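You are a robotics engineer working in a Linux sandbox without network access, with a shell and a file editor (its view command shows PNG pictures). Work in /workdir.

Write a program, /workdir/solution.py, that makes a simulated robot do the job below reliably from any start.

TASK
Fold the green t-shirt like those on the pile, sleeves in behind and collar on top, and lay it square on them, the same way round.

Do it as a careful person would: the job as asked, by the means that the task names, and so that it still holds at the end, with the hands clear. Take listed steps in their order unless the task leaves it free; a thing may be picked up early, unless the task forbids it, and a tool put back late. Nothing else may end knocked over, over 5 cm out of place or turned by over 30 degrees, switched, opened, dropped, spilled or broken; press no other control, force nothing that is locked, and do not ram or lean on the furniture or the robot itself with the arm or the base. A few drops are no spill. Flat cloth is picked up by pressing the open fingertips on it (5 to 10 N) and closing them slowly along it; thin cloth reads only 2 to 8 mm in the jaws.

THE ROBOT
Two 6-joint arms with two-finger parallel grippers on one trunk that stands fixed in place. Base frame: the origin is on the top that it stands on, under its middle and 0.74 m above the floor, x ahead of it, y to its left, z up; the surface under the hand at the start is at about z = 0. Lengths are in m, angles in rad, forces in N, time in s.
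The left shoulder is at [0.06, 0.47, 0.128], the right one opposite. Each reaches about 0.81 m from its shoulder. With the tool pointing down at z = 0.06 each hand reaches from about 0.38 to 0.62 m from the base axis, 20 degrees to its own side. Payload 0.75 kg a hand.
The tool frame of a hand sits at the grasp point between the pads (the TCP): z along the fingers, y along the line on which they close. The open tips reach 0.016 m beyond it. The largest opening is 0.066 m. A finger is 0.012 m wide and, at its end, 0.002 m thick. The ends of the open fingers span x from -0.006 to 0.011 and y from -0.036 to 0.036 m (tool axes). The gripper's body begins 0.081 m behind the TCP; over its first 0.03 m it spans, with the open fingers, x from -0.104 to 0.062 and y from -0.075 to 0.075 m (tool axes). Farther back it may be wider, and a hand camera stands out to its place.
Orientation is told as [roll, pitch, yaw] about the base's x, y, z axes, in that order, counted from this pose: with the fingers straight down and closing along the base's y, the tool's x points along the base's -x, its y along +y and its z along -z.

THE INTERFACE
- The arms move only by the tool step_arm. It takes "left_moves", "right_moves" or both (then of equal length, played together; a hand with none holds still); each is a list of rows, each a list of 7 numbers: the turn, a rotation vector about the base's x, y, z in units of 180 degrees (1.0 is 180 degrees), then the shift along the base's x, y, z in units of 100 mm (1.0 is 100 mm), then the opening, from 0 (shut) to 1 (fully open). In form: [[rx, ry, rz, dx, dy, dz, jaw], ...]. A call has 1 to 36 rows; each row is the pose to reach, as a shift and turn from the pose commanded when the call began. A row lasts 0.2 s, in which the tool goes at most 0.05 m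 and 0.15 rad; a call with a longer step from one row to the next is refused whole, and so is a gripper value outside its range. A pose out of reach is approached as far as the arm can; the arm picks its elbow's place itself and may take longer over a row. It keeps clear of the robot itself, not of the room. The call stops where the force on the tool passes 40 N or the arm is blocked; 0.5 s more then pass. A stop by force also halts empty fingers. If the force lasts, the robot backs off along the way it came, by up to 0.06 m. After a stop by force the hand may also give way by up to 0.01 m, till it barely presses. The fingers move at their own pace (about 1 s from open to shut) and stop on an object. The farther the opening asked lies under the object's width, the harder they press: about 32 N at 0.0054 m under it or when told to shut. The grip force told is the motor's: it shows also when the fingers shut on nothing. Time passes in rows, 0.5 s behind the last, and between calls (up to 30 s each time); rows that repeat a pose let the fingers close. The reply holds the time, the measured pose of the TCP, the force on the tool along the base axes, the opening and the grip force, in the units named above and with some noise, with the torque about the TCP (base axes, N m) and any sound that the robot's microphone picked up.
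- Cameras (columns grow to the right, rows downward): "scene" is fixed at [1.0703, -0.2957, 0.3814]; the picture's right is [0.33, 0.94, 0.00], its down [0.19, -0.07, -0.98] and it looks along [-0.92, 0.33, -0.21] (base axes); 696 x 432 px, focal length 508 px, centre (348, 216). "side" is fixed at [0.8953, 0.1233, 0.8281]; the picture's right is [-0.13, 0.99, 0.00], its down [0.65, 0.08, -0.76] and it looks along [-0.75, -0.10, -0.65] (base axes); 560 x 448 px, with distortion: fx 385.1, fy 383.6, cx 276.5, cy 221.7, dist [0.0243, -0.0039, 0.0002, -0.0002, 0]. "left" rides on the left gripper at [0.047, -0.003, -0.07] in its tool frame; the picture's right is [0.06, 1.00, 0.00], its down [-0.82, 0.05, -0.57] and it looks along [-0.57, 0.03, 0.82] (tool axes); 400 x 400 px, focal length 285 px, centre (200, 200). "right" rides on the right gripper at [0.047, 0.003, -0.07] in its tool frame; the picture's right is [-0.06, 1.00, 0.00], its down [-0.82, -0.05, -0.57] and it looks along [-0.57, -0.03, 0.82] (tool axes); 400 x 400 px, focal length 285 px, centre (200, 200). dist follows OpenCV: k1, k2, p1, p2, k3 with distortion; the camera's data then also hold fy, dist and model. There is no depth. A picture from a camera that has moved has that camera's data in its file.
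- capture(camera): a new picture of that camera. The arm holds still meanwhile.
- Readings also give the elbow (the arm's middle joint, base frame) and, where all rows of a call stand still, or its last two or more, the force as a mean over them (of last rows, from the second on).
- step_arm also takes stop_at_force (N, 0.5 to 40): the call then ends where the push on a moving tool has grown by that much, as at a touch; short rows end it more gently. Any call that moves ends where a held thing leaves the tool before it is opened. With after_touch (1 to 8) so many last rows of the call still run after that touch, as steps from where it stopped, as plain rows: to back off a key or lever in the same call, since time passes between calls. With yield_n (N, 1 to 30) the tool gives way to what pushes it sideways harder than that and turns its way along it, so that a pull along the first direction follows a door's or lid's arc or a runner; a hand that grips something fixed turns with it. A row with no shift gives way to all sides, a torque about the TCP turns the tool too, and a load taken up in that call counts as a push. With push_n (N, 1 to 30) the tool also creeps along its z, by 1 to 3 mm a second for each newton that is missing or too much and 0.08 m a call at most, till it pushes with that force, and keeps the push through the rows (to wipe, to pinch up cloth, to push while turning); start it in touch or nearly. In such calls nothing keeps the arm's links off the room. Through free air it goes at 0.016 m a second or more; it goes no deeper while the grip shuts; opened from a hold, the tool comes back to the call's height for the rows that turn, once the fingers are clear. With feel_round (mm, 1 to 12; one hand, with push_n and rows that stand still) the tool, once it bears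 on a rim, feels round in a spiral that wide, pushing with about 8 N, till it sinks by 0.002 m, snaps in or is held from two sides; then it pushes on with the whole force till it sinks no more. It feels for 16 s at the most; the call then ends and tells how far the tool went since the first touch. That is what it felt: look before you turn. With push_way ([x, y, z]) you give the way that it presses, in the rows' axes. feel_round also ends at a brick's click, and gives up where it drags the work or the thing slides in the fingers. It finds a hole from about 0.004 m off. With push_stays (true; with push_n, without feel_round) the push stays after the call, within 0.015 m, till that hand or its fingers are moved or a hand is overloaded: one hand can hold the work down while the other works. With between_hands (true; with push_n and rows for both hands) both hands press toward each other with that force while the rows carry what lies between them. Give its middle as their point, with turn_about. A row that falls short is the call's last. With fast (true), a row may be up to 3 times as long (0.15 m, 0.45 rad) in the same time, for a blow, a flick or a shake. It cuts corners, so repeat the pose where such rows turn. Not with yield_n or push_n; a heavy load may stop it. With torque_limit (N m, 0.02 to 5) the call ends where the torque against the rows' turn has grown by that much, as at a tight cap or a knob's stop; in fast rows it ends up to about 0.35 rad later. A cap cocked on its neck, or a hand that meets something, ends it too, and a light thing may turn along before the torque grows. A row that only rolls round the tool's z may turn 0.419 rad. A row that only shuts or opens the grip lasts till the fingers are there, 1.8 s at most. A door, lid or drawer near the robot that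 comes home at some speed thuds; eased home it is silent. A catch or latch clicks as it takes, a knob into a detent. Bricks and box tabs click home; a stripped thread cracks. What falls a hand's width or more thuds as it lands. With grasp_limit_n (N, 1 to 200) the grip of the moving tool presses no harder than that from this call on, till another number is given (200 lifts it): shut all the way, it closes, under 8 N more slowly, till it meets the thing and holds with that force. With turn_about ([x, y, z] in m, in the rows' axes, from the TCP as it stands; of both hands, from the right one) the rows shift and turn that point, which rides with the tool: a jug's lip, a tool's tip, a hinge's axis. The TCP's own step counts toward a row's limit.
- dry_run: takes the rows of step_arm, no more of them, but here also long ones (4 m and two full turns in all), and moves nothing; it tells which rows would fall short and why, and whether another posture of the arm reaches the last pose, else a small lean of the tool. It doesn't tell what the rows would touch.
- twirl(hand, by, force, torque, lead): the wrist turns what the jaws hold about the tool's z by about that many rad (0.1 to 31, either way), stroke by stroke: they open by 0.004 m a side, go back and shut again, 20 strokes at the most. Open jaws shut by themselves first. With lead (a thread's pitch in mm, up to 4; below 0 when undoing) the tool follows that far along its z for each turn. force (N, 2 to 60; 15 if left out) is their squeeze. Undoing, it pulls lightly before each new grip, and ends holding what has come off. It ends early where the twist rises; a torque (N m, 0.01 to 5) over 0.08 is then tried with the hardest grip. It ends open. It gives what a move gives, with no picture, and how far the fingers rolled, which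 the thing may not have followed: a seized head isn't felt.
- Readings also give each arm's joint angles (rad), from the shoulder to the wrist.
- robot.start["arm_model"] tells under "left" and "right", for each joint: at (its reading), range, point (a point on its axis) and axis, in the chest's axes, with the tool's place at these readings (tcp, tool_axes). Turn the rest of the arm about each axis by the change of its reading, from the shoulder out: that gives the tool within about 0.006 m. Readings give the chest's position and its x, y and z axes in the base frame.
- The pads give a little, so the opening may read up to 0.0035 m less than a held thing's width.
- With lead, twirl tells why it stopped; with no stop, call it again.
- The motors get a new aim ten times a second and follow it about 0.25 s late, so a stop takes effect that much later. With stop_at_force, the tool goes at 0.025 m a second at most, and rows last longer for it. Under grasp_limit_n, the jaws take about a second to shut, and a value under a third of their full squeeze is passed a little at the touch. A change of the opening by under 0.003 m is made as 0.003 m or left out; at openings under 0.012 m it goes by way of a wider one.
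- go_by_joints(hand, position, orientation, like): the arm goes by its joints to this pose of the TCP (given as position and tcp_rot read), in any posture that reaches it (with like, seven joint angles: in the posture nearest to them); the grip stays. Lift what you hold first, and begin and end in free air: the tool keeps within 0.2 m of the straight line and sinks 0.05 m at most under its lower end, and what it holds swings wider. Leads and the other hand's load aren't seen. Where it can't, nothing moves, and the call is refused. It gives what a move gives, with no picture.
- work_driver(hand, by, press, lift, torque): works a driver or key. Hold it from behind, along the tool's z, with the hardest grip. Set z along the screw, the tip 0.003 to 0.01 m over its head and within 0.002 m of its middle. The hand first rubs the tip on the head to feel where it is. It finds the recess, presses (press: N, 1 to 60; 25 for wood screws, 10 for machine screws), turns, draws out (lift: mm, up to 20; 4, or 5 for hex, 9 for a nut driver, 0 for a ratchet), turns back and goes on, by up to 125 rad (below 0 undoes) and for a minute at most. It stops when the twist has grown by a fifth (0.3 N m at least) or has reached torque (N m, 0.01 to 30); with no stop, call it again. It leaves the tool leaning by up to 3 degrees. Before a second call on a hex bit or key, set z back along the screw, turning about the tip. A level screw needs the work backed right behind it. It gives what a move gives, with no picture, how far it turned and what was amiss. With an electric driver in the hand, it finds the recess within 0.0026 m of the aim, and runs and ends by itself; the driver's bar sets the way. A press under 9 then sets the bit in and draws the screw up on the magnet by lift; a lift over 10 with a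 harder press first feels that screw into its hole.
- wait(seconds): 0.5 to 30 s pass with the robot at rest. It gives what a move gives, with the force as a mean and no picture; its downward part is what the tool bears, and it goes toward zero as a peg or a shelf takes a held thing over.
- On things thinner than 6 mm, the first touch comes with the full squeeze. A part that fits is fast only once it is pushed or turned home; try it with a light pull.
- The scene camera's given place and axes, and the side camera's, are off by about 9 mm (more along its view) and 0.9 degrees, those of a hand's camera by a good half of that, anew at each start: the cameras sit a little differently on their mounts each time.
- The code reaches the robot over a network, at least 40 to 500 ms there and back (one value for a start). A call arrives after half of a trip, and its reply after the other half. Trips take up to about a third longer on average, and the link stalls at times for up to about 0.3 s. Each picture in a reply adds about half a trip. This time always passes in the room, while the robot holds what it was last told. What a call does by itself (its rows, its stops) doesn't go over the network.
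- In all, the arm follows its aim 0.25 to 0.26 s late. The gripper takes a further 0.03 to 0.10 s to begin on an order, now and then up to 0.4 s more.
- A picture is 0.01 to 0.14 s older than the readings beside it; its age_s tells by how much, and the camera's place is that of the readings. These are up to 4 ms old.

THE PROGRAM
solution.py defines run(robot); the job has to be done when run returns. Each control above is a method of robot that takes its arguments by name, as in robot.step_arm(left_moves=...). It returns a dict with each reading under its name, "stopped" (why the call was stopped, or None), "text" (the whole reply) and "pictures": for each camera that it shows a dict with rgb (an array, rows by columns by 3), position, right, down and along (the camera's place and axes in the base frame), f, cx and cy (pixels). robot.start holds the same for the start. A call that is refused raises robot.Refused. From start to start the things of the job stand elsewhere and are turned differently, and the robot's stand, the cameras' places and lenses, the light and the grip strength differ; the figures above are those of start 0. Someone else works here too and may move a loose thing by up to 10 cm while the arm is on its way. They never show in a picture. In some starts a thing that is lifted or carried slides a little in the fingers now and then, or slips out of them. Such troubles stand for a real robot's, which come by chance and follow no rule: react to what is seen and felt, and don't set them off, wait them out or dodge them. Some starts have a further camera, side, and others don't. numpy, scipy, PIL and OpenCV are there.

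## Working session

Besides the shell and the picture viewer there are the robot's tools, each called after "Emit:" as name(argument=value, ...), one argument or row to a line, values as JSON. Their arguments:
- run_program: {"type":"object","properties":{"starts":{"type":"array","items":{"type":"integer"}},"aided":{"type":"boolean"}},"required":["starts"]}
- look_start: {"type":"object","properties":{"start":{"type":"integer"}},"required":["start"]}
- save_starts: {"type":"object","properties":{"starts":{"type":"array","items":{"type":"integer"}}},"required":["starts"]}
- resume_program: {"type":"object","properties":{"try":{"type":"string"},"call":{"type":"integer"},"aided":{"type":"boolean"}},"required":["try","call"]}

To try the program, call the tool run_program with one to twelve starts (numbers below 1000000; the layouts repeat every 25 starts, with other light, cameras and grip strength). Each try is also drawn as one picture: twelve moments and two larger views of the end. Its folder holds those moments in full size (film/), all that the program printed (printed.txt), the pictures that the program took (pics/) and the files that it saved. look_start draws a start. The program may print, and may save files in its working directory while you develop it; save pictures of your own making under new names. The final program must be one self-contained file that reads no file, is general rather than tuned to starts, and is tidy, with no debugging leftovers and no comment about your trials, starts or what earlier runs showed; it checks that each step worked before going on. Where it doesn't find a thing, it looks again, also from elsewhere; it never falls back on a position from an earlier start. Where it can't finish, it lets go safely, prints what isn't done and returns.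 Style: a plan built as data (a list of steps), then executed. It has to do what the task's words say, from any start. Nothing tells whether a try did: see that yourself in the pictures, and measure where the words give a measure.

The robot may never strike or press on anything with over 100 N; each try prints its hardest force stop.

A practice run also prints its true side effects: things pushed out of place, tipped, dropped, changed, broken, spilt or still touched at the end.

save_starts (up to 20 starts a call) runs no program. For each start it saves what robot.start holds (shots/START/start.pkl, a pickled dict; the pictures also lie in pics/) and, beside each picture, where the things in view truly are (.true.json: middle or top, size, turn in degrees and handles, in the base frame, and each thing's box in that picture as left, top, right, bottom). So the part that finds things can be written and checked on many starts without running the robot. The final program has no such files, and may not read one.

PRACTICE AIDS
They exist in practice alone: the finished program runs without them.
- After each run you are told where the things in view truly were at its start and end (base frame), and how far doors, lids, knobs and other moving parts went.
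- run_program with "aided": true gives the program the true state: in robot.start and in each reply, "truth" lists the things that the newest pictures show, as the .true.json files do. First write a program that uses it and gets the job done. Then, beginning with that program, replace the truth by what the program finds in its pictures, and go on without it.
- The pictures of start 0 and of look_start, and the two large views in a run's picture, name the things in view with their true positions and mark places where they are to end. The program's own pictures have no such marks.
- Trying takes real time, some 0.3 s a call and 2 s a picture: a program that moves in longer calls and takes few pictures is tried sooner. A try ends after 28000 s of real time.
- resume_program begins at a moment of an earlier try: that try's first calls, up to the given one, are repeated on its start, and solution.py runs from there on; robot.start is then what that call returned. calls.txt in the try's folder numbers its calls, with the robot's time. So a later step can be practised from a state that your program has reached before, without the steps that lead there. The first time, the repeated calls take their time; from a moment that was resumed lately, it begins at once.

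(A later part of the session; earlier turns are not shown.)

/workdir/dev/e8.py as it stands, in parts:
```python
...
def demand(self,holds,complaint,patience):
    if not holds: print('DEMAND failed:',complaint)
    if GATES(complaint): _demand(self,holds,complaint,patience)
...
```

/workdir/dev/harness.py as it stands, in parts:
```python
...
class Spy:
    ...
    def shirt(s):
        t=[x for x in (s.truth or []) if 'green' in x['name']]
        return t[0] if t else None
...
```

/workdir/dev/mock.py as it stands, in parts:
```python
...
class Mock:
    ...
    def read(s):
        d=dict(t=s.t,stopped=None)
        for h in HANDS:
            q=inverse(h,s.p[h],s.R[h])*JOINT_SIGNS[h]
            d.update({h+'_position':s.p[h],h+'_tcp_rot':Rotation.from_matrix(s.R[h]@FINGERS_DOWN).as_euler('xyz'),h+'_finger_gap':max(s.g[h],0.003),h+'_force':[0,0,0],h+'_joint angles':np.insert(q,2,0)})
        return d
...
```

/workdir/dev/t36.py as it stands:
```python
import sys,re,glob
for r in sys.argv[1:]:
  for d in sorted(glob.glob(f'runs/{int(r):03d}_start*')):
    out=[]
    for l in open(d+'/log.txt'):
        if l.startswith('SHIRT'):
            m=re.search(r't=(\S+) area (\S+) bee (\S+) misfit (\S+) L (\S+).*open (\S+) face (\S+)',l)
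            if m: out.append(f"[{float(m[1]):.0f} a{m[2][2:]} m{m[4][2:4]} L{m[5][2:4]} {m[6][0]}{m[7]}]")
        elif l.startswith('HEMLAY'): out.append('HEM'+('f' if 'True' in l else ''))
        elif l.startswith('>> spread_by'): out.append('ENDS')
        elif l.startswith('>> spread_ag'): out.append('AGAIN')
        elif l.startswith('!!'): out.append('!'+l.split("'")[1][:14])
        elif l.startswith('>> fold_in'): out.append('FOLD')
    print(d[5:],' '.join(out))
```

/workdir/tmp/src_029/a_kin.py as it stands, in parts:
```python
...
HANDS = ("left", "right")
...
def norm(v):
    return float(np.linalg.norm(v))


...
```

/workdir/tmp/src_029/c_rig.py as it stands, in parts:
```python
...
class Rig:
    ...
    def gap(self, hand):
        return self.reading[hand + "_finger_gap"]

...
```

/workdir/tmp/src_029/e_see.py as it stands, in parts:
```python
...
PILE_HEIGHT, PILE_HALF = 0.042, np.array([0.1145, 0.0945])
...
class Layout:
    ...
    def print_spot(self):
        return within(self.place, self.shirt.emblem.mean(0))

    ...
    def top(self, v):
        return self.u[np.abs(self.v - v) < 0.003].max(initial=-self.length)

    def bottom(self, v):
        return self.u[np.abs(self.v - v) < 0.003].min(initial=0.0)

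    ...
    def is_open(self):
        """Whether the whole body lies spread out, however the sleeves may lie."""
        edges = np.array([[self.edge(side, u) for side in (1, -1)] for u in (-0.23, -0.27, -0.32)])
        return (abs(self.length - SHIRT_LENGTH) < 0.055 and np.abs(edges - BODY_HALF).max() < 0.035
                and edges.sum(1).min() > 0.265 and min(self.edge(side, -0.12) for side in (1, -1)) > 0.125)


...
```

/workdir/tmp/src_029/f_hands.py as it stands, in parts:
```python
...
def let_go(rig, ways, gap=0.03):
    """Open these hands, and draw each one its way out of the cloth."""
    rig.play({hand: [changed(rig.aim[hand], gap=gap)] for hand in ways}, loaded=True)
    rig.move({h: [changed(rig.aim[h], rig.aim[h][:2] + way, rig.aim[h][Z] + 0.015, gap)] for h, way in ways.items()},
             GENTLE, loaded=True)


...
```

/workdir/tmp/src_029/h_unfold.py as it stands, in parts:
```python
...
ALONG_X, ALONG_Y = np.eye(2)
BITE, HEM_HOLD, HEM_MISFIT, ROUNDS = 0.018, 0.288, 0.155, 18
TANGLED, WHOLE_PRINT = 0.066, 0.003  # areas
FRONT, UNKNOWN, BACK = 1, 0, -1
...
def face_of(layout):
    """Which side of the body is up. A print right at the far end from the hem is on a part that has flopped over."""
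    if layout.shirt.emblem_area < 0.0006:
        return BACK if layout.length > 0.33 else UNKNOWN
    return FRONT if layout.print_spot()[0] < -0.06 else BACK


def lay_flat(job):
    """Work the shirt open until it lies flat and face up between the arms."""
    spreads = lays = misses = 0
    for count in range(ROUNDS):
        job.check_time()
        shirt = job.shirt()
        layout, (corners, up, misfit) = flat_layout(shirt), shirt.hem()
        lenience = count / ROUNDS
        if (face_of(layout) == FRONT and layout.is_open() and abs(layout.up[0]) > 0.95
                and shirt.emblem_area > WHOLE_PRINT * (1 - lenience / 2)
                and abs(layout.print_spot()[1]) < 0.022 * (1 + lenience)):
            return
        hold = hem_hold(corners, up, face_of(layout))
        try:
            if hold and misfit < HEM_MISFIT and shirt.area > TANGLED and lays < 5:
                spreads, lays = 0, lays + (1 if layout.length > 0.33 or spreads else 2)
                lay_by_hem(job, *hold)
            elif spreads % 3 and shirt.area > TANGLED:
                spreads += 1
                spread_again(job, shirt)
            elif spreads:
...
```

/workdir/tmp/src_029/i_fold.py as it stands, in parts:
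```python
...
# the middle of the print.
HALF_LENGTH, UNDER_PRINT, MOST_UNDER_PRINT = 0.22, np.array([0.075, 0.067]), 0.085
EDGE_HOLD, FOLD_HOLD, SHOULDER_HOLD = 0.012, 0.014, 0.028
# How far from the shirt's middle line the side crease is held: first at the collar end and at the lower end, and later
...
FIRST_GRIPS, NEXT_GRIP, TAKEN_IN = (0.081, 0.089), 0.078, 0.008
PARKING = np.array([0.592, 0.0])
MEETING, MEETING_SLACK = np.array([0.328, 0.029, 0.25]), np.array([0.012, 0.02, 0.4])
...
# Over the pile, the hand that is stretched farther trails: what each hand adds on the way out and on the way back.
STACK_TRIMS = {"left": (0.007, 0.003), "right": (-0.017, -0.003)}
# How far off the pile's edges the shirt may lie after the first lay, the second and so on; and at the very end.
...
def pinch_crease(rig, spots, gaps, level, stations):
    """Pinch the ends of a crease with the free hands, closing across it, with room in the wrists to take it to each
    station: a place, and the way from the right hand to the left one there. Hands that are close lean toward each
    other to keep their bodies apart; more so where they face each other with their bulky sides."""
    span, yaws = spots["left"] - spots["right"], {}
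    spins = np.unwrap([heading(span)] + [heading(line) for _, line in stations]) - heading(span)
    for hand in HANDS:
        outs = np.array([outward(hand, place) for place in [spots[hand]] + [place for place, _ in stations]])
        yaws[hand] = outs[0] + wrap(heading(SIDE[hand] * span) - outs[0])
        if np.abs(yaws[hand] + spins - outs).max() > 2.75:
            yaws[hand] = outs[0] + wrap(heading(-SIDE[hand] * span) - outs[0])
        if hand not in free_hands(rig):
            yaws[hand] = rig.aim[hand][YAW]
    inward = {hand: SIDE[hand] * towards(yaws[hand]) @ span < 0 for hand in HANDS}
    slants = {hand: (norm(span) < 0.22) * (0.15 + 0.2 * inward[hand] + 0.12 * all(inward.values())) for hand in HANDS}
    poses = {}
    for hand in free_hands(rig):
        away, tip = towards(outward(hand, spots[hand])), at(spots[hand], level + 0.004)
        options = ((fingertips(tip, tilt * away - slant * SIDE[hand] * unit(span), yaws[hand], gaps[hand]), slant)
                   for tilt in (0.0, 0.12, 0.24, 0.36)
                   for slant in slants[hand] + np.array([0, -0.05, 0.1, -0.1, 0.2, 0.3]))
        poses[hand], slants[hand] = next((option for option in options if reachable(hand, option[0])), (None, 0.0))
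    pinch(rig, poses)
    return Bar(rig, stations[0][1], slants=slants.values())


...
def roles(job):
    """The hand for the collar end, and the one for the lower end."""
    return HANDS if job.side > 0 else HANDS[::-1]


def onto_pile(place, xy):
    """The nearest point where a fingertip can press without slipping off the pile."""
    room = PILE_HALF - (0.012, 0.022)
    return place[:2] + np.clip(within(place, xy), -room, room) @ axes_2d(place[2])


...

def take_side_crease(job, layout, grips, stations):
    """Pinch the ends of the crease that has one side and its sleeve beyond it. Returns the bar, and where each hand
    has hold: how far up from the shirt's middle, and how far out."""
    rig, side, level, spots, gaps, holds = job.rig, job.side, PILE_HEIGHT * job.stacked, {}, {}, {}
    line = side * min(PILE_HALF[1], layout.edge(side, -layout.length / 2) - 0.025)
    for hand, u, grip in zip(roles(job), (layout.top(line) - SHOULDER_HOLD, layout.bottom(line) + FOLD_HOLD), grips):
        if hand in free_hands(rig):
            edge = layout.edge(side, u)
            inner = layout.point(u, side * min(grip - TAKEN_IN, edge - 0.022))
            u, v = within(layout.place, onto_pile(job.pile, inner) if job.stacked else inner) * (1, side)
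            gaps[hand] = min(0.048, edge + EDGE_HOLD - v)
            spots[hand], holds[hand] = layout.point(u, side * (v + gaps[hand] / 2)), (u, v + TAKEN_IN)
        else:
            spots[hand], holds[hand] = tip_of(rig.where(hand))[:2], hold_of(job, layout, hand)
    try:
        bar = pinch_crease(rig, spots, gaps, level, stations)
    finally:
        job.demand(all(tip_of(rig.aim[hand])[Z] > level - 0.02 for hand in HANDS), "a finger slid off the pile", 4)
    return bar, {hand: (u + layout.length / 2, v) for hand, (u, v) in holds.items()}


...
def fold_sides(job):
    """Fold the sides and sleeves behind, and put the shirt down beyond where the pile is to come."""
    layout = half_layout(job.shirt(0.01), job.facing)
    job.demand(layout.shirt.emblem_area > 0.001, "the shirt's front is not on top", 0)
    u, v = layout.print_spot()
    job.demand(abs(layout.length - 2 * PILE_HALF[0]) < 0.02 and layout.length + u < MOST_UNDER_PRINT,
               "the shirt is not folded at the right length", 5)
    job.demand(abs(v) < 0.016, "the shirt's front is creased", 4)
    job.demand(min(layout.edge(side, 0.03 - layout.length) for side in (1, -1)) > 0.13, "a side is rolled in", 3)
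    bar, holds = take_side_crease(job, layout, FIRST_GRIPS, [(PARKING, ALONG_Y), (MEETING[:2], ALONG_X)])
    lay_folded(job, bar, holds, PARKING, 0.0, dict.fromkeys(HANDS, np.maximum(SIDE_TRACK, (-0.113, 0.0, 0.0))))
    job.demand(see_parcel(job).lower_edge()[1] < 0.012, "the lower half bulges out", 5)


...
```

```bash
cd /workdir; cat src/g_pile.py src/c_rig.py src/d_setup.py; cat dev/e8.py dev/c1.py dev/mk.sh
```

```text
# ---------------------------------------------------------- sliding the pile
# Only one arm reaches the pile where it stands, and it takes two to lay a folded shirt on it. So the pile is
# pushed between the arms and back again. Its place is a vector: x, y and the heading of its collar end.

# The fingers taper, so that their edge is plumb at the first of these leans. They rise a little as they push:
# sinking, they would wedge the pile against the table.
PUSH_LEANS, PUSH_HEIGHTS = (0.28, 0.36, 0.2, 0.44, 0.12, 0.52, 0.04, -0.04), (0.005, 0.008, 0.012)
PUSH_LENGTHS = (0.03, 0.06, 0.1, 0.14, 0.17, 0.2, 0.23, 0.28, 0.34, 0.42)
PUSH_BENDS = (0.0, -0.6, 0.6, -1.3, 1.3, -2.1, 2.1, -3.0, 3.0)
SPIN_ARM, RUN_UP, PUSH_SCATTER = 0.112, 0.035, np.array([0.014, 0.018, 0.12])
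# A push on the face with this inward heading (in the pile's axes), along an arc of this chord and this turn.
Push = namedtuple("Push", "inward length spin")
POLE = np.zeros(2)
FIXTURES = np.array([centre + radius * towards(a) for a in np.arange(0, 6.28, 0.2) for centre, radius in
                     ((POLE, 0.06), (SHOULDER["left"][:2], 0.115), (SHOULDER["right"][:2], 0.115))])


def see_pile(rig, views, stacked, rough=None):
    """The pile's place, and its footprint. Its collar end is the one away from the print, if not roughly known."""
    pile = search(rig, views, *((PILE_HEIGHT + 0.016, (GREEN, ORANGE)) if stacked else (PILE_HEIGHT - 0.004, (ORANGE,))))
    if not 0.6 < pile.area / (4 * PILE_HALF.prod()) < 1.6 or rough is None and pile.emblem_area < 0.0004:
        raise Trouble("cannot make out the pile")
    return pile.box(heading(pile.centre - pile.emblem.mean(0)) if rough is None else rough)[0], pile


def follow_pile(job, expected):
    job.pile = see_pile(job.rig, [overlook(job.rig, expected[:2])], job.stacked, expected[2])[0]


def push_spot(push):
    """Where on its face two fingertips make the pile follow that arc, in the pile's axes; None if nowhere."""
    face, offset = round(push.inward / (math.pi / 2)) % 4, -SPIN_ARM ** 2 * push.spin / push.length
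    if abs(offset) > (0.012 if face == 2 else 0.042):  # the collar end has the collar in the way
        return None
    return np.array([-PILE_HALF[face % 2], offset]) @ axes_2d(push.inward)


def pushed(place, push, share=1.0):
    """The place after that share of the push."""
    chord = push.length * share * np.sinc(share * push.spin / math.tau) / np.sinc(push.spin / math.tau)
    return place + np.r_[chord * towards(place[2] + push.inward + share * push.spin / 2), share * push.spin]


def push_to(place, xy):
    way = heading(xy - place[:2]) - place[2]
    inward = round(way / (math.pi / 2)) * math.pi / 2
    return Push(inward, max(norm(xy - place[:2]), 1e-6), 2 * (way - inward))


def clearance(place, obstacles):
    return (np.abs(within(place, obstacles)) - PILE_HALF).max(1).min()


def push_pose(hand, xy, z, way, yaw):
    """Open fingers that lean that way with their front edge at xy, if the hand gets there with its body clear."""
    if norm(xy - SHOULDER[hand][:2]) < 0.7:
        for lean in PUSH_LEANS:
            pose = fingertips(at(xy + 0.04 * (lean - PUSH_LEANS[0]) * way, z), lean * way, yaw, MAX_GAP)
            if (lean < 0.4 or towards(yaw) @ way > 0) and reachable(hand, pose):
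                return pose
    return None


def push_track(start, push, obstacles, hands):
    """The hand, the poses (with a run-up) and the last direction of a push; None if it is blocked or out of reach."""
    places = [pushed(start, push, share) for share in np.r_[0.0, np.linspace(0, 1, 3 + int(push.length / 0.05))]]
    ways = np.array([place[2] + push.inward for place in places])
    tips = [place[:2] + push_spot(push) @ axes_2d(place[2]) for place in places]
    tips[0] = tips[0] - RUN_UP * towards(ways[0])
    if (min(clearance(place, obstacles) for place in places) < min(0.01, clearance(start, obstacles) - 0.002)
            or np.linalg.norm(obstacles - tips[0], axis=1).min() < 0.05 or min(norm(tip - POLE) for tip in tips) < 0.16):
        return None
    heights = np.r_[PUSH_HEIGHTS[0], np.linspace(*PUSH_HEIGHTS[1:], len(tips) - 1)]
    for hand in sorted(hands, key=lambda h: norm(tips[0] - SHOULDER[h][:2])):
        yaws = ways - ways[0] + nearest_yaw(ways[0], outward(hand, (tips[0] + tips[-1]) / 2))
        poses = [push_pose(hand, *stop) for stop in zip(tips, heights, map(towards, ways), yaws)]
        if all(pose is not None for pose in poses):
            return hand, poses, towards(ways[-1])
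    return None


def offset_of(places, goal):
    offsets = places - goal
    offsets[..., 2] = wrap(offsets[..., 2])
    return np.abs(offsets)


def first_push(start, goal, slack, obstacles, hands):
    """The first push on the cheapest route found to within `slack` of the goal, or None."""
    def possible(pushes):
        return [(push, pushed(np.zeros(3), push)) for push in pushes if push_spot(push) is not None]

    ends = [goal[:2] + 0.95 * slack[:2] * corner for corner in itertools.product((0, -0.5, 0.5, -1, 1), (0, -1, 1))]
    steps = possible(Push(face * math.pi / 2, length, bend * length)
                     for face, length, bend in itertools.product(range(4), PUSH_LENGTHS, PUSH_BENDS))
    queue, visited, order = [(0.0, 0, 0.0, start, start, [])], set(), itertools.count(1)
    while queue and len(visited) < 1200:
        _, _, cost, before, place, route = heapq.heappop(queue)
        cell, arrived = tuple(np.round(place / (0.02, 0.02, 0.1))), np.all(offset_of(place, goal) < slack)
        if cell in visited and not arrived or route and not push_track(before, route[-1], obstacles, hands):
            continue
        if arrived:
            return route[0]
        visited.add(cell)
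        pushes, moves = zip(*possible(push_to(place, end) for end in ends), *steps)
        stops = place + np.array(moves) @ rot_z(place[2]).T
        costs, left = cost + 0.25 + np.abs(pushes) @ (0.0, 1.0, 0.3), offset_of(stops, goal)
        guesses = costs + 2.5 * np.hypot(*left[:, :2].T) + 0.4 * left[:, 2] + 0.3 * np.any(left > slack, axis=1)
        for guess, spent, stop, push in zip(guesses, costs, stops, pushes):
            heapq.heappush(queue, (guess, next(order), spent, place, stop, route + [push]))
    return None


def shove(rig, hand, poses, way):
    """One push, over the height at which this hand has felt the top. Where the fingers are held up on the way, it
    ends there, and they keep a little higher from then on."""
    floor = np.clip(np.median(rig.touches[hand]), -0.007, 0.012)
    poses = [changed(pose, z=pose[Z] + floor) for pose in poses]
    park(rig, other(hand))
    rise(rig, [hand], 0.19)
    rig.move({hand: [changed(poses[0], z=0.21), changed(poses[0], z=0.055)]}, (QUICK, STEADY))
    rig.move({hand: poses[:1]}, SLOW, loaded=True)
    rig.play(rig.rows({hand: poses[1:]}, 0.02), loaded=True)
    if rig.reading["stopped"]:
        rig.touches[hand] = [touch + 0.003 for touch in rig.touches[hand]]
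    clear = changed(rig.aim[hand], rig.aim[hand][:2] - RUN_UP * way, rig.aim[hand][Z] + 0.01)
    rig.move({hand: [clear, changed(clear, z=0.19)]})


def slide_pile(job, goal, slack, obstacles):
    """Push the pile until it is seen within `slack` of the goal, give or take the scatter of a push."""
    hands = free_hands(job.rig)
    for pushes in range(12):
        scatters = ((offset_of(job.pile, goal) - slack) / PUSH_SCATTER).max()
        push = first_push(job.pile, goal, slack, obstacles, hands) if scatters > 1 + 0.05 * pushes else None
        if push is None:
            return job.demand(scatters < 1.7, "found no way to slide the pile", 0)
        job.pile_moved = True
        shove(job.rig, *push_track(job.pile, push, obstacles, hands))
        follow_pile(job, pushed(job.pile, push))
    raise Trouble("the pile does not go where it is pushed")


def send_pile_home(job, obstacles=FIXTURES):
    """Slide the pile to where it stood, erring away from the arm's base."""
    goal = job.pile_home.copy()
    while clearance(goal, FIXTURES) < 0.013:
        goal[:2] += 0.002 * unit(goal[:2] - SHOULDER[nearest(HANDS, goal[:2])][:2])
    slide_pile(job, goal, np.array([0.008, 0.004, 0.14]), obstacles)
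    job.pile_moved = False


# -------------------------------------------------------------------- motion

QUICK, BRISK, STEADY, GENTLE, SLOW = 0.12, 0.07, 0.04, 0.025, 0.015


class Rig:
    """Both arms, driven in true (calibrated) poses."""

    def __init__(self, robot):
        self.robot, self.reading = robot, robot.start
        self.error = {hand: np.zeros(12) for hand in HANDS}
        self.top = dict.fromkeys(HANDS, PLAIN_TOP)
        self.touches, self.aim = {hand: [0.0] for hand in HANDS}, {}  # touches: heights at which it felt the top
        for hand in HANDS:
            gap = self.gap(hand)
            self.aim[hand] = pose_of(hand, *self.read(hand), gap if gap > 0.015 else 0.0)

    def read(self, hand):
        """The tool's place and axes as the motors tell them."""
        return (np.array(self.reading[hand + "_position"], float),
                Rotation.from_euler("xyz", self.reading[hand + "_tcp_rot"]).as_matrix() @ FINGERS_DOWN)

    def joints(self, hand):
        return np.delete(np.array(self.reading[hand + "_joint angles"], float), 2) * JOINT_SIGNS[hand]

    def gap(self, hand):
        return self.reading[hand + "_finger_gap"]

    def shifted(self, hand, position, axes, sign):
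        """A read pose turned into the true one (sign 1), or the other way (sign -1)."""
        q = inverse(hand, position, axes)
        (p0, r0), (p1, r1) = forward(hand, q), forward(hand, q + sign * self.error[hand][:6])
        return position + p1 - p0, r1 @ r0.T @ axes

    def order(self, hand, pose):
        return self.shifted(hand, pose[:3], axes_of(pose), -1)

    def where(self, hand):
        """The pose that the hand has truly got to."""
        return pose_of(hand, *self.shifted(hand, *self.read(hand), 1), self.aim[hand][GAP])

    def set_error(self, error):
        orders = {hand: self.order(hand, self.aim[hand]) for hand in HANDS}
        self.error = error
        for hand in HANDS:
            self.aim[hand] = pose_of(hand, *self.shifted(hand, *orders[hand], 1), self.aim[hand][GAP])

    def play(self, rows, loaded=False, **options):
        """Run through these poses, one to a row; returns the number of the row that ended the call early, or 0."""
        for first in range(0, len(next(iter(rows.values()))), 36):
            moves = {}
            for hand, poses in rows.items():
                origin, origin_axes = self.order(hand, self.aim[hand])
                moves[hand + "_moves"] = []
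                for pose in poses[first:first + 36]:
                    position, axes = self.order(hand, pose)
                    row = np.r_[turn_of(axes @ origin_axes.T) / math.pi, (position - origin) * 10,
                                np.clip(pose[GAP] / MAX_GAP, 0, 1)]
                    moves[hand + "_moves"].append(row.tolist())
            self.reading = self.robot.step_arm(**moves, **options)
            ended = self.reading["stopped"] or next((key for key in self.reading if " hand " in key), None)
            number = int(next(iter(re.findall(r"row (\d+)", ended)), 1)) if ended else 36
            for hand, poses in rows.items():
                self.aim[hand] = poses[first:first + number][-1].copy()
                if ended or "push_n" in options:
                    self.aim[hand] = self.where(hand)
            if ended:
                return first + number
        if not loaded:
            for hand in rows:
                self.aim[hand][:GAP] += 0.4 * np.clip(self.where(hand) - self.aim[hand], -0.03, 0.03)[:GAP]
        return 0

    def rows(self, tracks, pace):
        """Cut the legs between poses into rows that the joints can follow, with both hands in step."""
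        rows, last = [], np.array([self.aim[hand] for hand in tracks])
        for goals, step in zip(zip(*tracks.values()), itertools.cycle(np.atleast_1d(pace))):
            end = np.array(list(map(fitted, tracks, goals)))
            poses = np.array([last] + [list(map(fitted, tracks, pair)) for pair in np.linspace(last, end, 17)[1:]])
            joints = [[inverse(hand, pose[:3], axes_of(pose)) for hand, pose in zip(tracks, pair)] for pair in poses]
            spans = np.diff(poses, axis=0)
            efforts = np.max([np.linalg.norm(spans[..., :3], axis=-1),
                              (np.linalg.norm(spans[..., LEAN], axis=-1) + np.abs(spans[..., YAW])) / 3,
                              np.abs(wrap(np.diff(joints, axis=0))).max(-1) / (3.0 + 0.06 / step)], axis=(0, 2))
            done = np.r_[0.0, np.cumsum(efforts + 1e-9)]
            rows += list(interp1d(done, poses, axis=0)(np.linspace(0, done[-1], 1 + math.ceil(done[-1] / step))[1:]))
            last = end
        return dict(zip(tracks, np.swapaxes(rows, 0, 1)))

    def move(self, tracks, pace=STEADY, loaded=False):
        """Go through each hand's poses in straight legs; pace is one length of row, or one for each leg.
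        Where an arm falls short, or its own haste reads as a force, the rest is done slowly."""
        for _ in range(4):
            fast, rows = np.max(pace) > STEADY + 0.006, self.rows(tracks, pace)
            ended = self.play(rows, loaded, **({"fast": True} if fast else {}))
            stopped = self.reading["stopped"]
            if stopped and not (fast and "force" in stopped):
                raise Trouble(stopped)
            tracks, pace = {hand: [*poses[ended:], poses[-1]] for hand, poses in rows.items()}, STEADY
            if not ended or all(norm(poses[0][:3] - self.aim[hand][:3]) < 0.012 and len(poses) == 1
                                for hand, poses in tracks.items()):
                return
        raise Trouble("an arm could not get where it had to go")

    def look(self, hand):
        picture = self.robot.capture(camera=hand)["pictures"][hand]
        return self.adjusted(View(hand, picture, self.joints(hand)))

    def adjusted(self, view):
        """The view with what is known by now about its arm and its camera."""
        view.top = self.top[view.hand]
        return view.correct(self.error[view.hand])


# Calibration views for the left hand (the right one mirrors them): camera, aim on the table, wrist roll.
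INNER_VIEWS = [((0.30, 0.14, 0.55), (0.30, -0.05), -2.8), ((0.42, 0.15, 0.40), (0.28, 0.05), -1.9),
               ((0.22, 0.12, 0.42), (0.22, 0.0), -1.0), ((0.24, 0.16, 0.36), (0.38, 0.0), 0.0),
               ((0.36, 0.20, 0.45), (0.36, 0.12), 1.0), ((0.28, 0.10, 0.38), (0.15, 0.02), 1.9),
               ((0.42, 0.18, 0.52), (0.36, 0.05), 2.8)]
OUTER_VIEWS = [((0.36, 0.42, 0.52), (0.36, 0.36), -2.6), ((0.45, 0.40, 0.38), (0.40, 0.45), -1.5),
               ((0.30, 0.48, 0.36), (0.42, 0.38), -0.5), ((0.30, 0.36, 0.36), (0.42, 0.42), 0.5),
               ((0.42, 0.50, 0.40), (0.34, 0.30), 1.5), ((0.40, 0.36, 0.50), (0.42, 0.42), 2.4),
               ((0.30, 0.40, 0.55), (0.25, 0.15), 2.8)]


def view_pose(hand, camera, target, roll):
    s = SIDE[hand]
    return looking(hand, np.array(camera) * [1, s, 1], np.array(target) * [1, s], roll * s)


def home(hand, gap=MAX_GAP):
    return np.array([0.33, 0.44 * SIDE[hand], 0.28, 0.0, 0.0, 0.0, gap])


def tour(rig):
    rig.move({hand: [home(hand)] for hand in HANDS}, 0.09)
    stops = list(zip(INNER_VIEWS, OUTER_VIEWS[::-1]))
    stops += [(outer, inner) for inner, outer in stops[::-1]]
    views = []
    for stop in stops:
        poses = {hand: view_pose(hand, *spot) for hand, spot in zip(HANDS, stop)}
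        rig.move({hand: [poses[hand]] * 3 for hand in HANDS}, 0.09)
        views += [rig.look(hand) for hand in HANDS]
    return views
_run=run
def _lay(l): return f"L {l.length:.3f} up {heading(l.up):.2f} hem {l.hem} edges {np.array([l.edge(s,u) for u in (-0.12,-0.23,-0.32) for s in (1,-1)])} open {l.is_open()} face {face_of(l)}"
_shirt=Job.shirt
def shirt_(self,z=0.006):
    f=_shirt(self,z); c,up,m=f.hem(); print(f'SHIRT #{SPY.n} t={self.rig.reading["t"]} area {f.area:.3f} bee {f.emblem_area:.4f} misfit {m:.3f}',_lay(flat_layout(f))); tru(); return f
Job.shirt=shirt_
for n_ in 'spread_by_ends spread_again fold_in_half fold_sides fetch_pile stack return_pile clear_lane'.split(): traced(n_)
def _bee(l): return within(l.place,l.shirt.emblem.mean(0)) if l.shirt.emblem_area else None
traced('half_layout',lambda l,*a: print('HALF L %.3f'%l.length,l.place,'edges',np.array([l.edge(s,u) for u in (0.03-l.length,-0.1) for s in (1,-1)]),'top',np.array([l.top(v) for v in (0.095,-0.095)]),'bee',_bee(l)),tag=False)
traced('parcel_layout',lambda l,*a: print('PARCEL L %.3f'%l.length,l.place,'box',l.shirt.box(l.place[2]),'edges',np.array([l.edge(s,u) for u in (-0.045,0.03-l.length) for s in (1,-1)]),'bee',_bee(l),'lower',np.array(l.lower_edge())),tag=False)
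_se=stack_errors
traced('lies_square',lambda r,job,l,slack: (print('STACKERR',r,slack,(_se(job,l).ravel()*1000).round(0),'bee',within(job.pile,l.shirt.emblem.mean(0)),'beyond %.3f'%(np.abs(within(job.pile,l.shirt.outline))-PILE_HALF).max(),'pile',job.pile),slabs(),tru()),tag=False)
traced('pinch_crease',lambda bar,rig,*a: print('CREASE gaps',rig.gap('left'),rig.gap('right'),'width %.3f spin %.2f'%(bar.width,bar.spin),bar.slants),tag=False)
traced('stack_tracks',lambda r,l,side,holds,trims: print('HOLDS',{h:np.array(x) for h,x in holds.items()},trims,'edge',l.lower_edge()),tag=False)
traced('lay_by_hem',lambda r,job,poses,lay,flips: print('HEMLAY',lay,flips))
traced('shove',lambda r,rig,hand,poses,way: print('PUSH',hand,'lean %.2f'%(poses[0][LEAN]@way),poses[0][:2],poses[-1][:2]))
def _sp(r,rig,views,st,rough=None): print('SEEN',r[0],'area %.4f'%r[1].area); slabs()
traced('see_pile',_sp)
for k_,s_ in enumerate(PLAN): PLAN[k_]=s_._replace(action=globals()[s_.action.__name__],back_to=globals()[s_.back_to.__name__]) if s_.action.__name__!='g' else s_
_demand=Job.demand
def demand(self,holds,complaint,patience):
    if not holds: print('DEMAND failed:',complaint)
    if GATES(complaint): _demand(self,holds,complaint,patience)
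Job.demand=demand
_init=Job.__init__
def init(self,robot):
    global JOB
    _init(self,robot); JOB=self; prepare(self)
Job.__init__=init
import traceback as _tb
SKIP=28
def prepare(job): pass
def run(robot):
    configure()
    try: _run(Spy(robot))
    except Exception: print('CRASH',_tb.format_exc())
    finally:
        print('END',JOB.rig.reading['t'],_time.time()-_W0); tru(); slabs(); dump(error=JOB.rig.error,skip=SKIP)
def GATES(c): return True
def configure():
    global TIME_LIMIT,MAX_SETBACKS
    TIME_LIMIT,MAX_SETBACKS=900,4
#!/bin/bash
cd /workdir && cat src/[a-y]_*.py dev/harness.py "$@" > solution.py && python -c "import ast;ast.parse(open('solution.py').read())" && python -m pyflakes solution.py 2>/dev/null | grep -v "unused\|redefin" ; date
```

```bash
cd /workdir; python dev/t47.py 029 2>/dev/null | head -50; ls dev | tr '\n' ' '
```

```text
29 163 1 L 0.218 bee [-148.   12.] neck [-10.   1.] hem [ -22.  152.  -80. -111.] ct [-50.  95.] lt [-199.  107.] g [6.7 4.3] | L 0.225 bend 1 hem u [-24. -26.] stick 18
29 164 1 L 0.226 bee [-153.    3.] neck [-4. -1.] hem [ -48.  156.  -45. -151.] ct [-51.  96.] lt [-206.  108.] g [4.7 4.7] | L 0.218 bend 4 hem u [-49. -51.] stick 13
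29 165 1 L 0.226 bee [-151.    0.] neck [-10.   0.] hem [ -58.  136.  -93. -151.] ct [-49.  99.] lt [-207.  106.] g [5.9 5.2] | L 0.230 bend 2 hem u [-61. -60.] stick 13
29 166 1 L 0.222 bee [-149.   -2.] neck [-3. -0.] hem [ -29.  154.  -32. -141.] ct [-45.  96.] lt [-202.  107.] g [6.1 5.2] | L 0.211 bend 3 hem u [-22. -29.] stick 10
29 167 -1 L 0.229 bee [-153.    3.] neck [2. 4.] hem [ -37.  155.  -44. -162.] ct [-49.  96.] lt [-211.  107.] g [3.9 6.6] | L 0.224 bend 2 hem u [-68. -53.] stick 12
29 168 1 L 0.22 bee [-144.   13.] neck [-2. -3.] hem [ -58.  164.  -53. -111.] ct [-57.  97.] lt [-212.  106.] g [6.  3.8] | L 0.213 bend 5 hem u [-25. -42.] stick 10
29 168 1 L 0.22 bee [-148.   -8.] neck [ -0. -59.] hem [ -13.  106.  -71. -155.] ct [-39.  95.] lt [-179.  105.] g [6.5 3.6] | L 0.216 bend 2 hem u [ -9. -82.] stick 11
29 169 1 L 0.213 bee [-145.    6.] neck [-13.  -5.] hem [ -16.  140.  -19. -163.] ct [-41.  95.] lt [-196.  107.] g [5.9 4.5] | L 0.203 bend 4 hem u [ -8. -29.] stick 9
29 170 1 L 0.23 bee [-151.   -1.] neck [-3.  1.] hem [ -49.  160.  -81. -148.] ct [-47.  98.] lt [-212.  106.] g [4.2 4.2] | L 0.227 bend 3 hem u [-59. -64.] stick 13
29 171 -1 L 0.217 bee [-151.   -3.] neck [ 4. -4.] hem [ -15.  124.  -29. -162.] ct [-44.  97.] lt [-196.  109.] g [6.1 6.1] | L 0.220 bend 1 hem u [-42. -24.] stick 17
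29 172 1 L 0.219 bee [-146.  -10.] neck [-8. -6.] hem [ -30.  132.  -36. -168.] ct [-52.  93.] lt [-200.  108.] g [5.9 4.2] | L 0.212 bend 2 hem u [-24. -42.] stick 15
29 173 1 L 0.226 bee [-149.    3.] neck [-9.  1.] hem [ -55.  149.  -53. -131.] ct [-50.  98.] lt [-214.  108.] g [6.7 3.2] | L 0.225 bend 2 hem u [-52. -44.] stick 13
29 174 -1 L 0.223 bee [-148.   -0.] neck [5. 2.] hem [ -87.  138.  -69. -150.] ct [-45.  97.] lt [-206.  108.] g [3.4 4.7] | L 0.256 bend 5 hem u [-191. -124.] stick 12
base.py brief.sh c1.py cal1.py cal2.py cal3.py common.py e1.py e2.py e3.py e4.py e5.py e6.py e7.py e8.py err.py ev.py fv.py harness.py hv.py kin.py lib.py mk.sh mock.py mock2.py mockrun.py mont.py pics.py pv.py r1.py r2.py r3.py r4.py r5.py r6.py r7.py res.py rv.py sheet.py surv.py surv2.py sv.py t1.py t10.py t11.py t12.py t13.py t14.py t15.py t16.py t17.py t18.py t19.py t2.py t20.py t21.py t22.py t23.py t24.py t25.py t26.py t27.py t28.py t3.py t30.py t31.py t32.py t33.py t34.py t35.py t36.py t37.py t38.py t39.py t4.py t40.py t41.py t42.py t43.py t44.py t45.py t46.py t47.py t48.py t49.py t5.py t50.py t51.py t52.py t6.py t7.py t8.py t9.py v1.py 
```

```bash
cd /workdir; python - <<'EOF'
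import re
p='src/i_fold.py'; s=open(p).read()
s=s.replace("HALF_LENGTH, UNDER_PRINT, MOST_UNDER_PRINT = 0.22, np.array([0.075, 0.067]), 0.085\nEDGE_HOLD, FOLD_HOLD, SHOULDER_HOLD = 0.012, 0.014, 0.028",
"HALF_LENGTH, UNDER_PRINT, MOST_UNDER_PRINT = 0.214, np.array([0.069, 0.061]), 0.082\nEDGE_HOLD, FOLD_HOLD, SHOULDER_HOLD, CHEST_HOLD = 0.012, 0.014, 0.034, 0.056\nBOTH_HALVES = 0.005  # the least opening of jaws that hold the lower half along with the shoulder")
s=s.replace('STACK_TRIMS = {"left": (0.007, 0.003), "right": (-0.017, -0.003)}','STACK_TRIMS = {"left": (0.007, 0.001), "right": (-0.022, -0.005)}')
s=s.replace("""    slants = {hand: (norm(span) < 0.22) * (0.15 + 0.2 * inward[hand] + 0.12 * all(inward.values())) for hand in HANDS}
""","""    slant = 0.15 + 4.5 * max(0.0, 0.145 - norm(span)) + 0.12 * all(inward.values())
    slants = {hand: (norm(span) < 0.22) * (slant + 0.2 * inward[hand]) for hand in HANDS}
""")
s=s.replace("room = PILE_HALF - (0.012, 0.022)","room = PILE_HALF - (0.016, 0.026)")
s=s.replace("def take_side_crease(job, layout, grips, stations):","def take_side_crease(job, layout, grips, stations, depth=SHOULDER_HOLD):")
s=s.replace("(layout.top(line) - SHOULDER_HOLD, layout.bottom(line) + FOLD_HOLD)","(layout.top(line) - depth, layout.bottom(line) + FOLD_HOLD)")
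s=s.replace("job.demand(abs(layout.length - 2 * PILE_HALF[0]) < 0.02 and layout.length + u < MOST_UNDER_PRINT,","job.demand(0.204 < layout.length < 0.24 and layout.length + u < MOST_UNDER_PRINT,")
s=s.replace("""    bar, holds = take_side_crease(job, layout, FIRST_GRIPS, [(PARKING, ALONG_Y), (MEETING[:2], ALONG_X)])
""","""    upper, stations = roles(job)[0], [(PARKING, ALONG_Y), (MEETING[:2], ALONG_X)]
    bar, holds = take_side_crease(job, layout, FIRST_GRIPS, stations)
    if job.rig.gap(upper) < BOTH_HALVES:
        let_go(job.rig, {upper: np.zeros(2)}, 0.048)
        bar, holds = take_side_crease(job, layout, FIRST_GRIPS, stations, CHEST_HOLD)
""")
open(p,'w').write(s)
p='src/h_unfold.py'; s=open(p).read()
s=s.replace("""    spreads = lays = misses = 0
""","""    spreads, lays, misses = 0, 0, min(job.setbacks, 1)
""")
s=s.replace("""        lenience = count / ROUNDS
        if (face_of(layout) == FRONT and layout.is_open() and abs(layout.up[0]) > 0.95
                and shirt.emblem_area > WHOLE_PRINT * (1 - lenience / 2)
                and abs(layout.print_spot()[1]) < 0.022 * (1 + lenience)):
            return
""","""        if face_of(layout) == FRONT and layout.is_open() and abs(layout.up[0]) > 0.95 and is_smooth(layout, count / ROUNDS):
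            return
""")
s=s.replace('''def lay_flat(job):''','''def is_smooth(layout, lenience):
    """Whether all of the print shows, in its place under the collar: creases in the front would hide or shift it."""
    u, v = layout.print_spot()
    return (layout.shirt.emblem_area > WHOLE_PRINT * (1 - lenience / 2) and u < -0.136 * (1 - lenience / 6)
            and abs(v) < 0.022 * (1 + lenience))


def lay_flat(job):''')
open(p,'w').write(s)
EOF
diff -r src tmp/src_029; grep -n "SHIRT\|HEMLAY\|DEMAND\|setback" runs/029_start174/log.txt | cut -c1-220; cat dev/sv.py | head -30
```

```text
diff -r src/h_unfold.py tmp/src_029/h_unfold.py
116,122d115
< def is_smooth(layout, lenience):
<     """Whether all of the print shows, in its place under the collar: creases in the front would hide or shift it."""
<     u, v = layout.print_spot()
<     return (layout.shirt.emblem_area > WHOLE_PRINT * (1 - lenience / 2) and u < -0.136 * (1 - lenience / 6)
<             and abs(v) < 0.022 * (1 + lenience))
< 
< 
125c118
<     spreads, lays, misses = 0, 0, min(job.setbacks, 1)
---
>     spreads = lays = misses = 0
130c123,126
<         if face_of(layout) == FRONT and layout.is_open() and abs(layout.up[0]) > 0.95 and is_smooth(layout, count / ROUNDS):
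---
>         lenience = count / ROUNDS
>         if (face_of(layout) == FRONT and layout.is_open() and abs(layout.up[0]) > 0.95
>                 and shirt.emblem_area > WHOLE_PRINT * (1 - lenience / 2)
>                 and abs(layout.print_spot()[1]) < 0.022 * (1 + lenience)):
diff -r src/i_fold.py tmp/src_029/i_fold.py
11,13c11,12
< HALF_LENGTH, UNDER_PRINT, MOST_UNDER_PRINT = 0.214, np.array([0.069, 0.061]), 0.082
< EDGE_HOLD, FOLD_HOLD, SHOULDER_HOLD, CHEST_HOLD = 0.012, 0.014, 0.034, 0.056
< BOTH_HALVES = 0.005  # the least opening of jaws that hold the lower half along with the shoulder
---
> HALF_LENGTH, UNDER_PRINT, MOST_UNDER_PRINT = 0.22, np.array([0.075, 0.067]), 0.085
> EDGE_HOLD, FOLD_HOLD, SHOULDER_HOLD = 0.012, 0.014, 0.028
28c27
< STACK_TRIMS = {"left": (0.007, 0.001), "right": (-0.022, -0.005)}
---
> STACK_TRIMS = {"left": (0.007, 0.003), "right": (-0.017, -0.003)}
47,48c46
<     slant = 0.15 + 4.5 * max(0.0, 0.145 - norm(span)) + 0.12 * all(inward.values())
<     slants = {hand: (norm(span) < 0.22) * (slant + 0.2 * inward[hand]) for hand in HANDS}
---
>     slants = {hand: (norm(span) < 0.22) * (0.15 + 0.2 * inward[hand] + 0.12 * all(inward.values())) for hand in HANDS}
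93c91
<     room = PILE_HALF - (0.016, 0.026)
---
>     room = PILE_HALF - (0.012, 0.022)
102c100
< def take_side_crease(job, layout, grips, stations, depth=SHOULDER_HOLD):
---
> def take_side_crease(job, layout, grips, stations):
107c105
<     for hand, u, grip in zip(roles(job), (layout.top(line) - depth, layout.bottom(line) + FOLD_HOLD), grips):
---
>     for hand, u, grip in zip(roles(job), (layout.top(line) - SHOULDER_HOLD, layout.bottom(line) + FOLD_HOLD), grips):
135c133
<     job.demand(0.204 < layout.length < 0.24 and layout.length + u < MOST_UNDER_PRINT,
---
>     job.demand(abs(layout.length - 2 * PILE_HALF[0]) < 0.02 and layout.length + u < MOST_UNDER_PRINT,
139,143c137
<     upper, stations = roles(job)[0], [(PARKING, ALONG_Y), (MEETING[:2], ALONG_X)]
<     bar, holds = take_side_crease(job, layout, FIRST_GRIPS, stations)
<     if job.rig.gap(upper) < BOTH_HALVES:
<         let_go(job.rig, {upper: np.zeros(2)}, 0.048)
<         bar, holds = take_side_crease(job, layout, FIRST_GRIPS, stations, CHEST_HOLD)
---
>     bar, holds = take_side_crease(job, layout, FIRST_GRIPS, [(PARKING, ALONG_Y), (MEETING[:2], ALONG_X)])
37:SHIRT #46 t=78.2 area 0.029 bee 0.0003 misfit 0.408 L 0.156 up -3.04 hem [ 0.209 -0.048] edges [0.093 0.099 0.    0.    0.    0.   ] open False face 0
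130:SHIRT #98 t=197.3 area 0.078 bee 0.0015 misfit 0.183 L 0.236 up 2.13 hem [ 0.311 -0.168] edges [0.1   0.168 0.112 0.124 0.    0.   ] open False face -1
155:SHIRT #111 t=229.9 area 0.070 bee 0.0000 misfit 0.174 L 0.214 up -2.81 hem [0.387 0.003] edges [0.143 0.227 0.    0.102 0.    0.   ] open False face 0
182:SHIRT #125 t=263.7 area 0.071 bee 0.0000 misfit 0.218 L 0.207 up -2.52 hem [0.337 0.139] edges [0.243 0.139 0.115 0.    0.    0.   ] open False face 0
239:SHIRT #156 t=334.0 area 0.080 bee 0.0000 misfit 0.165 L 0.168 up 3.09 hem [0.344 0.041] edges [0.232 0.144 0.154 0.    0.    0.   ] open False face 0
266:SHIRT #170 t=371.3 area 0.091 bee 0.0000 misfit 0.035 L 0.279 up -3.05 hem [ 0.463 -0.025] edges [0.13  0.173 0.15  0.159 0.    0.   ] open False face 0
283:HEMLAY (0.145, array([1., 0.])) True
288:SHIRT #181 t=405.6 area 0.112 bee 0.0000 misfit 0.034 L 0.373 up 0.02 hem [0.13  0.009] edges [0.181 0.217 0.151 0.153 0.15  0.152] open True face -1
305:HEMLAY (0.59, array([-1., -0.])) True
310:SHIRT #192 t=435.0 area 0.105 bee 0.0035 misfit 0.128 L 0.352 up 3.10 hem [ 0.619 -0.023] edges [0.154 0.182 0.126 0.156 0.136 0.142] open False face 1
328:SHIRT #201 t=453.3 area 0.107 bee 0.0037 misfit 0.114 L 0.354 up 3.09 hem [ 0.623 -0.021] edges [0.159 0.181 0.133 0.153 0.135 0.141] open False face 1
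346:HEMLAY (0.59, array([-1., -0.])) False
351:SHIRT #213 t=486.6 area 0.116 bee 0.0035 misfit 0.063 L 0.383 up -3.07 hem [0.606 0.026] edges [0.171 0.151 0.17  0.141 0.164 0.149] open True face 1
354:SHIRT #213 t=486.6 area 0.116 bee 0.0035 misfit 0.063 L 0.383 up -3.07 hem [0.606 0.026] edges [0.171 0.151 0.17  0.141 0.164 0.149] open True face 1
377:SHIRT #224 t=519.0 area 0.072 bee 0.0037 misfit 0.122 L 0.221 up 3.10 hem [ 0.414 -0.044] edges [0.181 0.2   0.154 0.154 0.    0.   ] open False face 1
405:DEMAND failed: the lower half has slipped out
407:setback in 'fold its sides and sleeves behind': the lower half has slipped out
417:SHIRT #242 t=562.3 area 0.042 bee 0.0035 misfit 0.150 L 0.168 up 2.86 hem [0.662 0.006] edges [0.141 0.133 0.    0.    0.    0.   ] open False face 1
505:SHIRT #291 t=680.5 area 0.088 bee 0.0000 misfit 0.132 L 0.324 up -2.05 hem [0.333 0.147] edges [0.187 0.103 0.161 0.135 0.159 0.159] open False face 0
522:HEMLAY (0.145, array([1., 0.])) True
527:SHIRT #302 t=714.1 area 0.116 bee 0.0027 misfit 0.144 L 0.383 up -1.36 hem [0.244 0.186] edges [0.225 0.176 0.145 0.142 0.134 0.138] open True face 1
545:HEMLAY (0.145, array([1., 0.])) False
550:SHIRT #314 t=751.0 area 0.119 bee 0.0038 misfit 0.059 L 0.408 up -0.07 hem [ 0.116 -0.018] edges [0.202 0.145 0.154 0.147 0.151 0.149] open True face 1
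568:HEMLAY (0.145, array([1., 0.])) False
573:SHIRT #326 t=783.2 area 0.112 bee 0.0034 misfit 0.040 L 0.381 up 0.04 hem [ 0.122 -0.017] edges [0.139 0.149 0.156 0.155 0.155 0.156] open True face 1
591:HEMLAY (0.145, array([1., 0.])) False
596:SHIRT #338 t=815.3 area 0.117 bee 0.0036 misfit 0.039 L 0.391 up 0.13 hem [ 0.114 -0.013] edges [0.107 0.196 0.133 0.18  0.146 0.168] open False face 1
614:HEMLAY (0.145, array([1., 0.])) False
619:SHIRT #350 t=847.1 area 0.116 bee 0.0033 misfit 0.036 L 0.392 up -0.05 hem [ 0.12  -0.013] edges [0.163 0.136 0.16  0.147 0.158 0.154] open True face 1
674:setback in 'lay the shirt flat, face up': the time is up
exec(open('/workdir/dev/lib.py').read())
# ortho pictures of two-camera surveys with tags; args: run size start[:first_n[:last_n]]...
n=int(sys.argv[1]); size=int(sys.argv[2]); rows=[]
for a in sys.argv[3:]:
    a=[int(x) for x in a.split(':')]; a+=[0,9999][len(a)-1:]
    d=load(f'/workdir/runs/{n:03d}_start{a[0]}'); groups=[]
    for v in d['views'][d.get('skip',28):]:
        if groups and (v['n']-groups[-1][-1]['n']<=1 or v['tag']=='see_stack'==groups[-1][-1]['tag'] and len(groups[-1])==1): groups[-1].append(v)
        else: groups.append([v])
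    for g in groups:
        if len(g)==2 and a[1]<=g[0]['n']<=a[2]:
            im,G=ortho([mkview(v) for v in g],Grid((0.04,-0.32),(0.68,0.32),0.0015),z=0.05 if g[0]['tag']=='see_stack' else 0.005); im=show(im)
            cv2.putText(im,f"{a[0]}:{g[1]['n']} {g[0]['tag'].replace('fold_','').replace('spread','sp')[:11]}",(5,28),0,1.0,(0,0,255),2); rows.append(im)
mont(rows,'/workdir/tmp/a.jpg',size,1800//size)
```

```bash
cd /workdir; python dev/sv.py 29 440 174:295:360 && python dev/t36.py 029 2>/dev/null | head -30
```

```text
029_start163 [72 a031 m36 L15 F-1] ENDS [166 a076 m06 L21 F0] HEMf [200 a102 m13 L37 F1] HEM [231 a124 m02 L40 T1] FOLD [231 a124 m02 L40 T1] [257 a069 m13 L21 F1]
029_start164 [76 a032 m38 L17 F0] ENDS [163 a077 m13 L30 F0] !stopped in row [194 a076 m16 L28 F1] ENDS [266 a088 m07 L37 F-1] HEMf [295 a104 m08 L37 T1] FOLD [295 a104 m08 L37 T1] [327 a064 m08 L20 F1] !s front is not !s front is not [369 a029 m37 L14 F0] ENDS [458 a097 m17 L35 F-1] AGAIN [496 a088 m05 L25 F0] HEMf [526 a106 m05 L36 T-1] HEMf [553 a104 m08 L32 F1] HEM [585 a127 m03 L39 T1] FOLD [585 a127 m03 L39 T1] [617 a074 m17 L22 F1] !the shirt does [781 a045 m22 L18 F1] [812 a040 m25 L16 F1] [857 a040 m25 L12 F1] ENDS !the fingers sh [879 a039 m26 L12 F1] ENDS !the fingers sh [900 a037 m34 L17 F1] ENDS
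029_start165 [58 a030 m39 L13 F0] ENDS [138 a072 m17 L16 F0] AGAIN [172 a090 m03 L27 F0] HEMf [203 a109 m12 L38 F-1] HEMf [228 a115 m14 L39 F1] HEM [257 a128 m04 L41 T1] FOLD [257 a128 m04 L41 T1] [285 a075 m18 L20 F1]
029_start166 [63 a032 m39 L16 F0] ENDS [150 a061 m12 L18 F0] ENDS [214 a099 m17 L25 F0] AGAIN [248 a096 m08 L28 F0] HEMf [276 a103 m14 L30 F0] HEMf [300 a091 m14 L31 F1] HEM [336 a109 m14 L40 F1] ENDS [392 a078 m17 L21 F1] AGAIN [426 a099 m03 L29 F0] HEMf [458 a115 m01 L37 T1] FOLD [458 a115 m01 L37 T1] [484 a076 m18 L22 F1]
029_start167 [82 a032 m32 L14 F0] ENDS [207 a092 m06 L35 F1] HEM [242 a126 m06 L41 T1] FOLD [242 a126 m06 L41 T1] [276 a071 m18 L20 F1] !s front is cre [276 a072 m18 L19 F1] ENDS [347 a095 m05 L28 F-1] HEMf [376 a100 m08 L37 F-1] HEMf [404 a109 m13 L34 F1] HEM [438 a132 m04 L42 T1] FOLD [438 a132 m04 L42 T1] [471 a076 m17 L21 F1] !the lower half [628 a056 m09 L16 F1] [659 a040 m21 L18 F1] [706 a040 m22 L17 F1] ENDS !the fingers sh [728 a039 m27 L18 F1] ENDS [881 a079 m19 L30 F0] AGAIN
029_start168 [58 a033 m36 L16 F0] ENDS [136 a081 m12 L32 F0] HEMf [167 a110 m06 L36 F1] HEM [194 a114 m06 L36 T1] FOLD [194 a114 m06 L36 T1] [223 a068 m13 L21 F1] !the shirt does [402 a043 m16 L16 F1] [424 a034 m39 L15 F0] [503 a035 m35 L11 F0] ENDS !the fingers sh [522 a033 m41 L17 F0] ENDS [604 a081 m18 L22 F1] AGAIN [638 a088 m09 L27 F0] HEMf [667 a104 m14 L34 F1] HEM [697 a117 m12 L36 F1] !the fingers sh [712 a116 m13 L37 T1] HEM [742 a114 m04 L38 T1] FOLD [742 a114 m04 L38 T1] [770 a071 m14 L20 F1] !a finger slid  [874 a039 m32 L18 F1] [900 a036 m28 L15 F1]
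029_start169 [63 a032 m36 L16 F0] ENDS [146 a086 m17 L23 F1] AGAIN [180 a110 m02 L34 F-1] HEMf [210 a120 m06 L38 T1] FOLD [210 a120 m06 L38 T1] [240 a072 m19 L19 F1]
029_start170 [74 a033 m37 L16 F0] ENDS [168 a066 m13 L22 F1] ENDS [234 a078 m16 L25 F0] AGAIN [275 a093 m02 L28 F0] HEMf [306 a114 m06 L38 T-1] HEMf [334 a124 m03 L39 T1] FOLD [334 a124 m03 L39 T1] [366 a076 m16 L21 F1] !the shirt does [538 a045 m16 L18 F1] [568 a031 m34 L14 F-1] [681 a035 m26 L13 F1] ENDS !the fingers sh [703 a029 m37 L14 F-1] ENDS [794 a104 m17 L27 F0] AGAIN [834 a095 m02 L27 F0] HEMf [868 a109 m09 L39 F-1] HEMf [895 a108 m07 L35 F1] HEM
029_start171 [66 a030 m38 L12 F-1] ENDS [145 a070 m08 L22 F0] HEMf [172 a059 m16 L13 F0] ENDS [251 a116 m20 L33 F1] AGAIN [284 a090 m07 L25 F0] HEMf [312 a105 m04 L36 F1] HEM [339 a122 m04 L37 T1] FOLD [339 a122 m04 L37 T1] [368 a072 m16 L20 F1]
029_start172 [73 a030 m38 L12 F-1] ENDS [179 a066 m16 L30 F0] ENDS [244 a068 m34 L20 F0] AGAIN [284 a073 m18 L18 F0] AGAIN [319 a081 m04 L23 F0] HEMf [352 a100 m09 L37 T1] FOLD [352 a100 m09 L37 T1] [383 a065 m06 L21 F1]
029_start173 [67 a033 m36 L16 F0] ENDS [155 a085 m16 L31 F1] AGAIN [191 a097 m05 L30 F0] HEMf [222 a107 m12 L36 T1] HEM [252 a123 m08 L38 T1] FOLD [252 a123 m08 L38 T1] [281 a077 m19 L22 F1]
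029_start174 [78 a029 m40 L15 F0] ENDS [197 a078 m18 L23 F-1] AGAIN [230 a070 m17 L21 F0] AGAIN [264 a071 m21 L20 F0] ENDS [334 a080 m16 L16 F0] AGAIN [371 a091 m03 L27 F0] HEMf [406 a112 m03 L37 T-1] HEMf [435 a105 m12 L35 F1] !the fingers sh [453 a107 m11 L35 F1] HEM [487 a116 m06 L38 T1] FOLD [487 a116 m06 L38 T1] [519 a072 m12 L22 F1] !the lower half [562 a042 m15 L16 F1] ENDS [680 a088 m13 L32 F0] HEMf [714 a116 m14 L38 T1] HEM [751 a119 m05 L40 T1] HEM [783 a112 m04 L38 T1] HEM [815 a117 m03 L39 F1] HEM [847 a116 m03 L39 T1] ENDS
```

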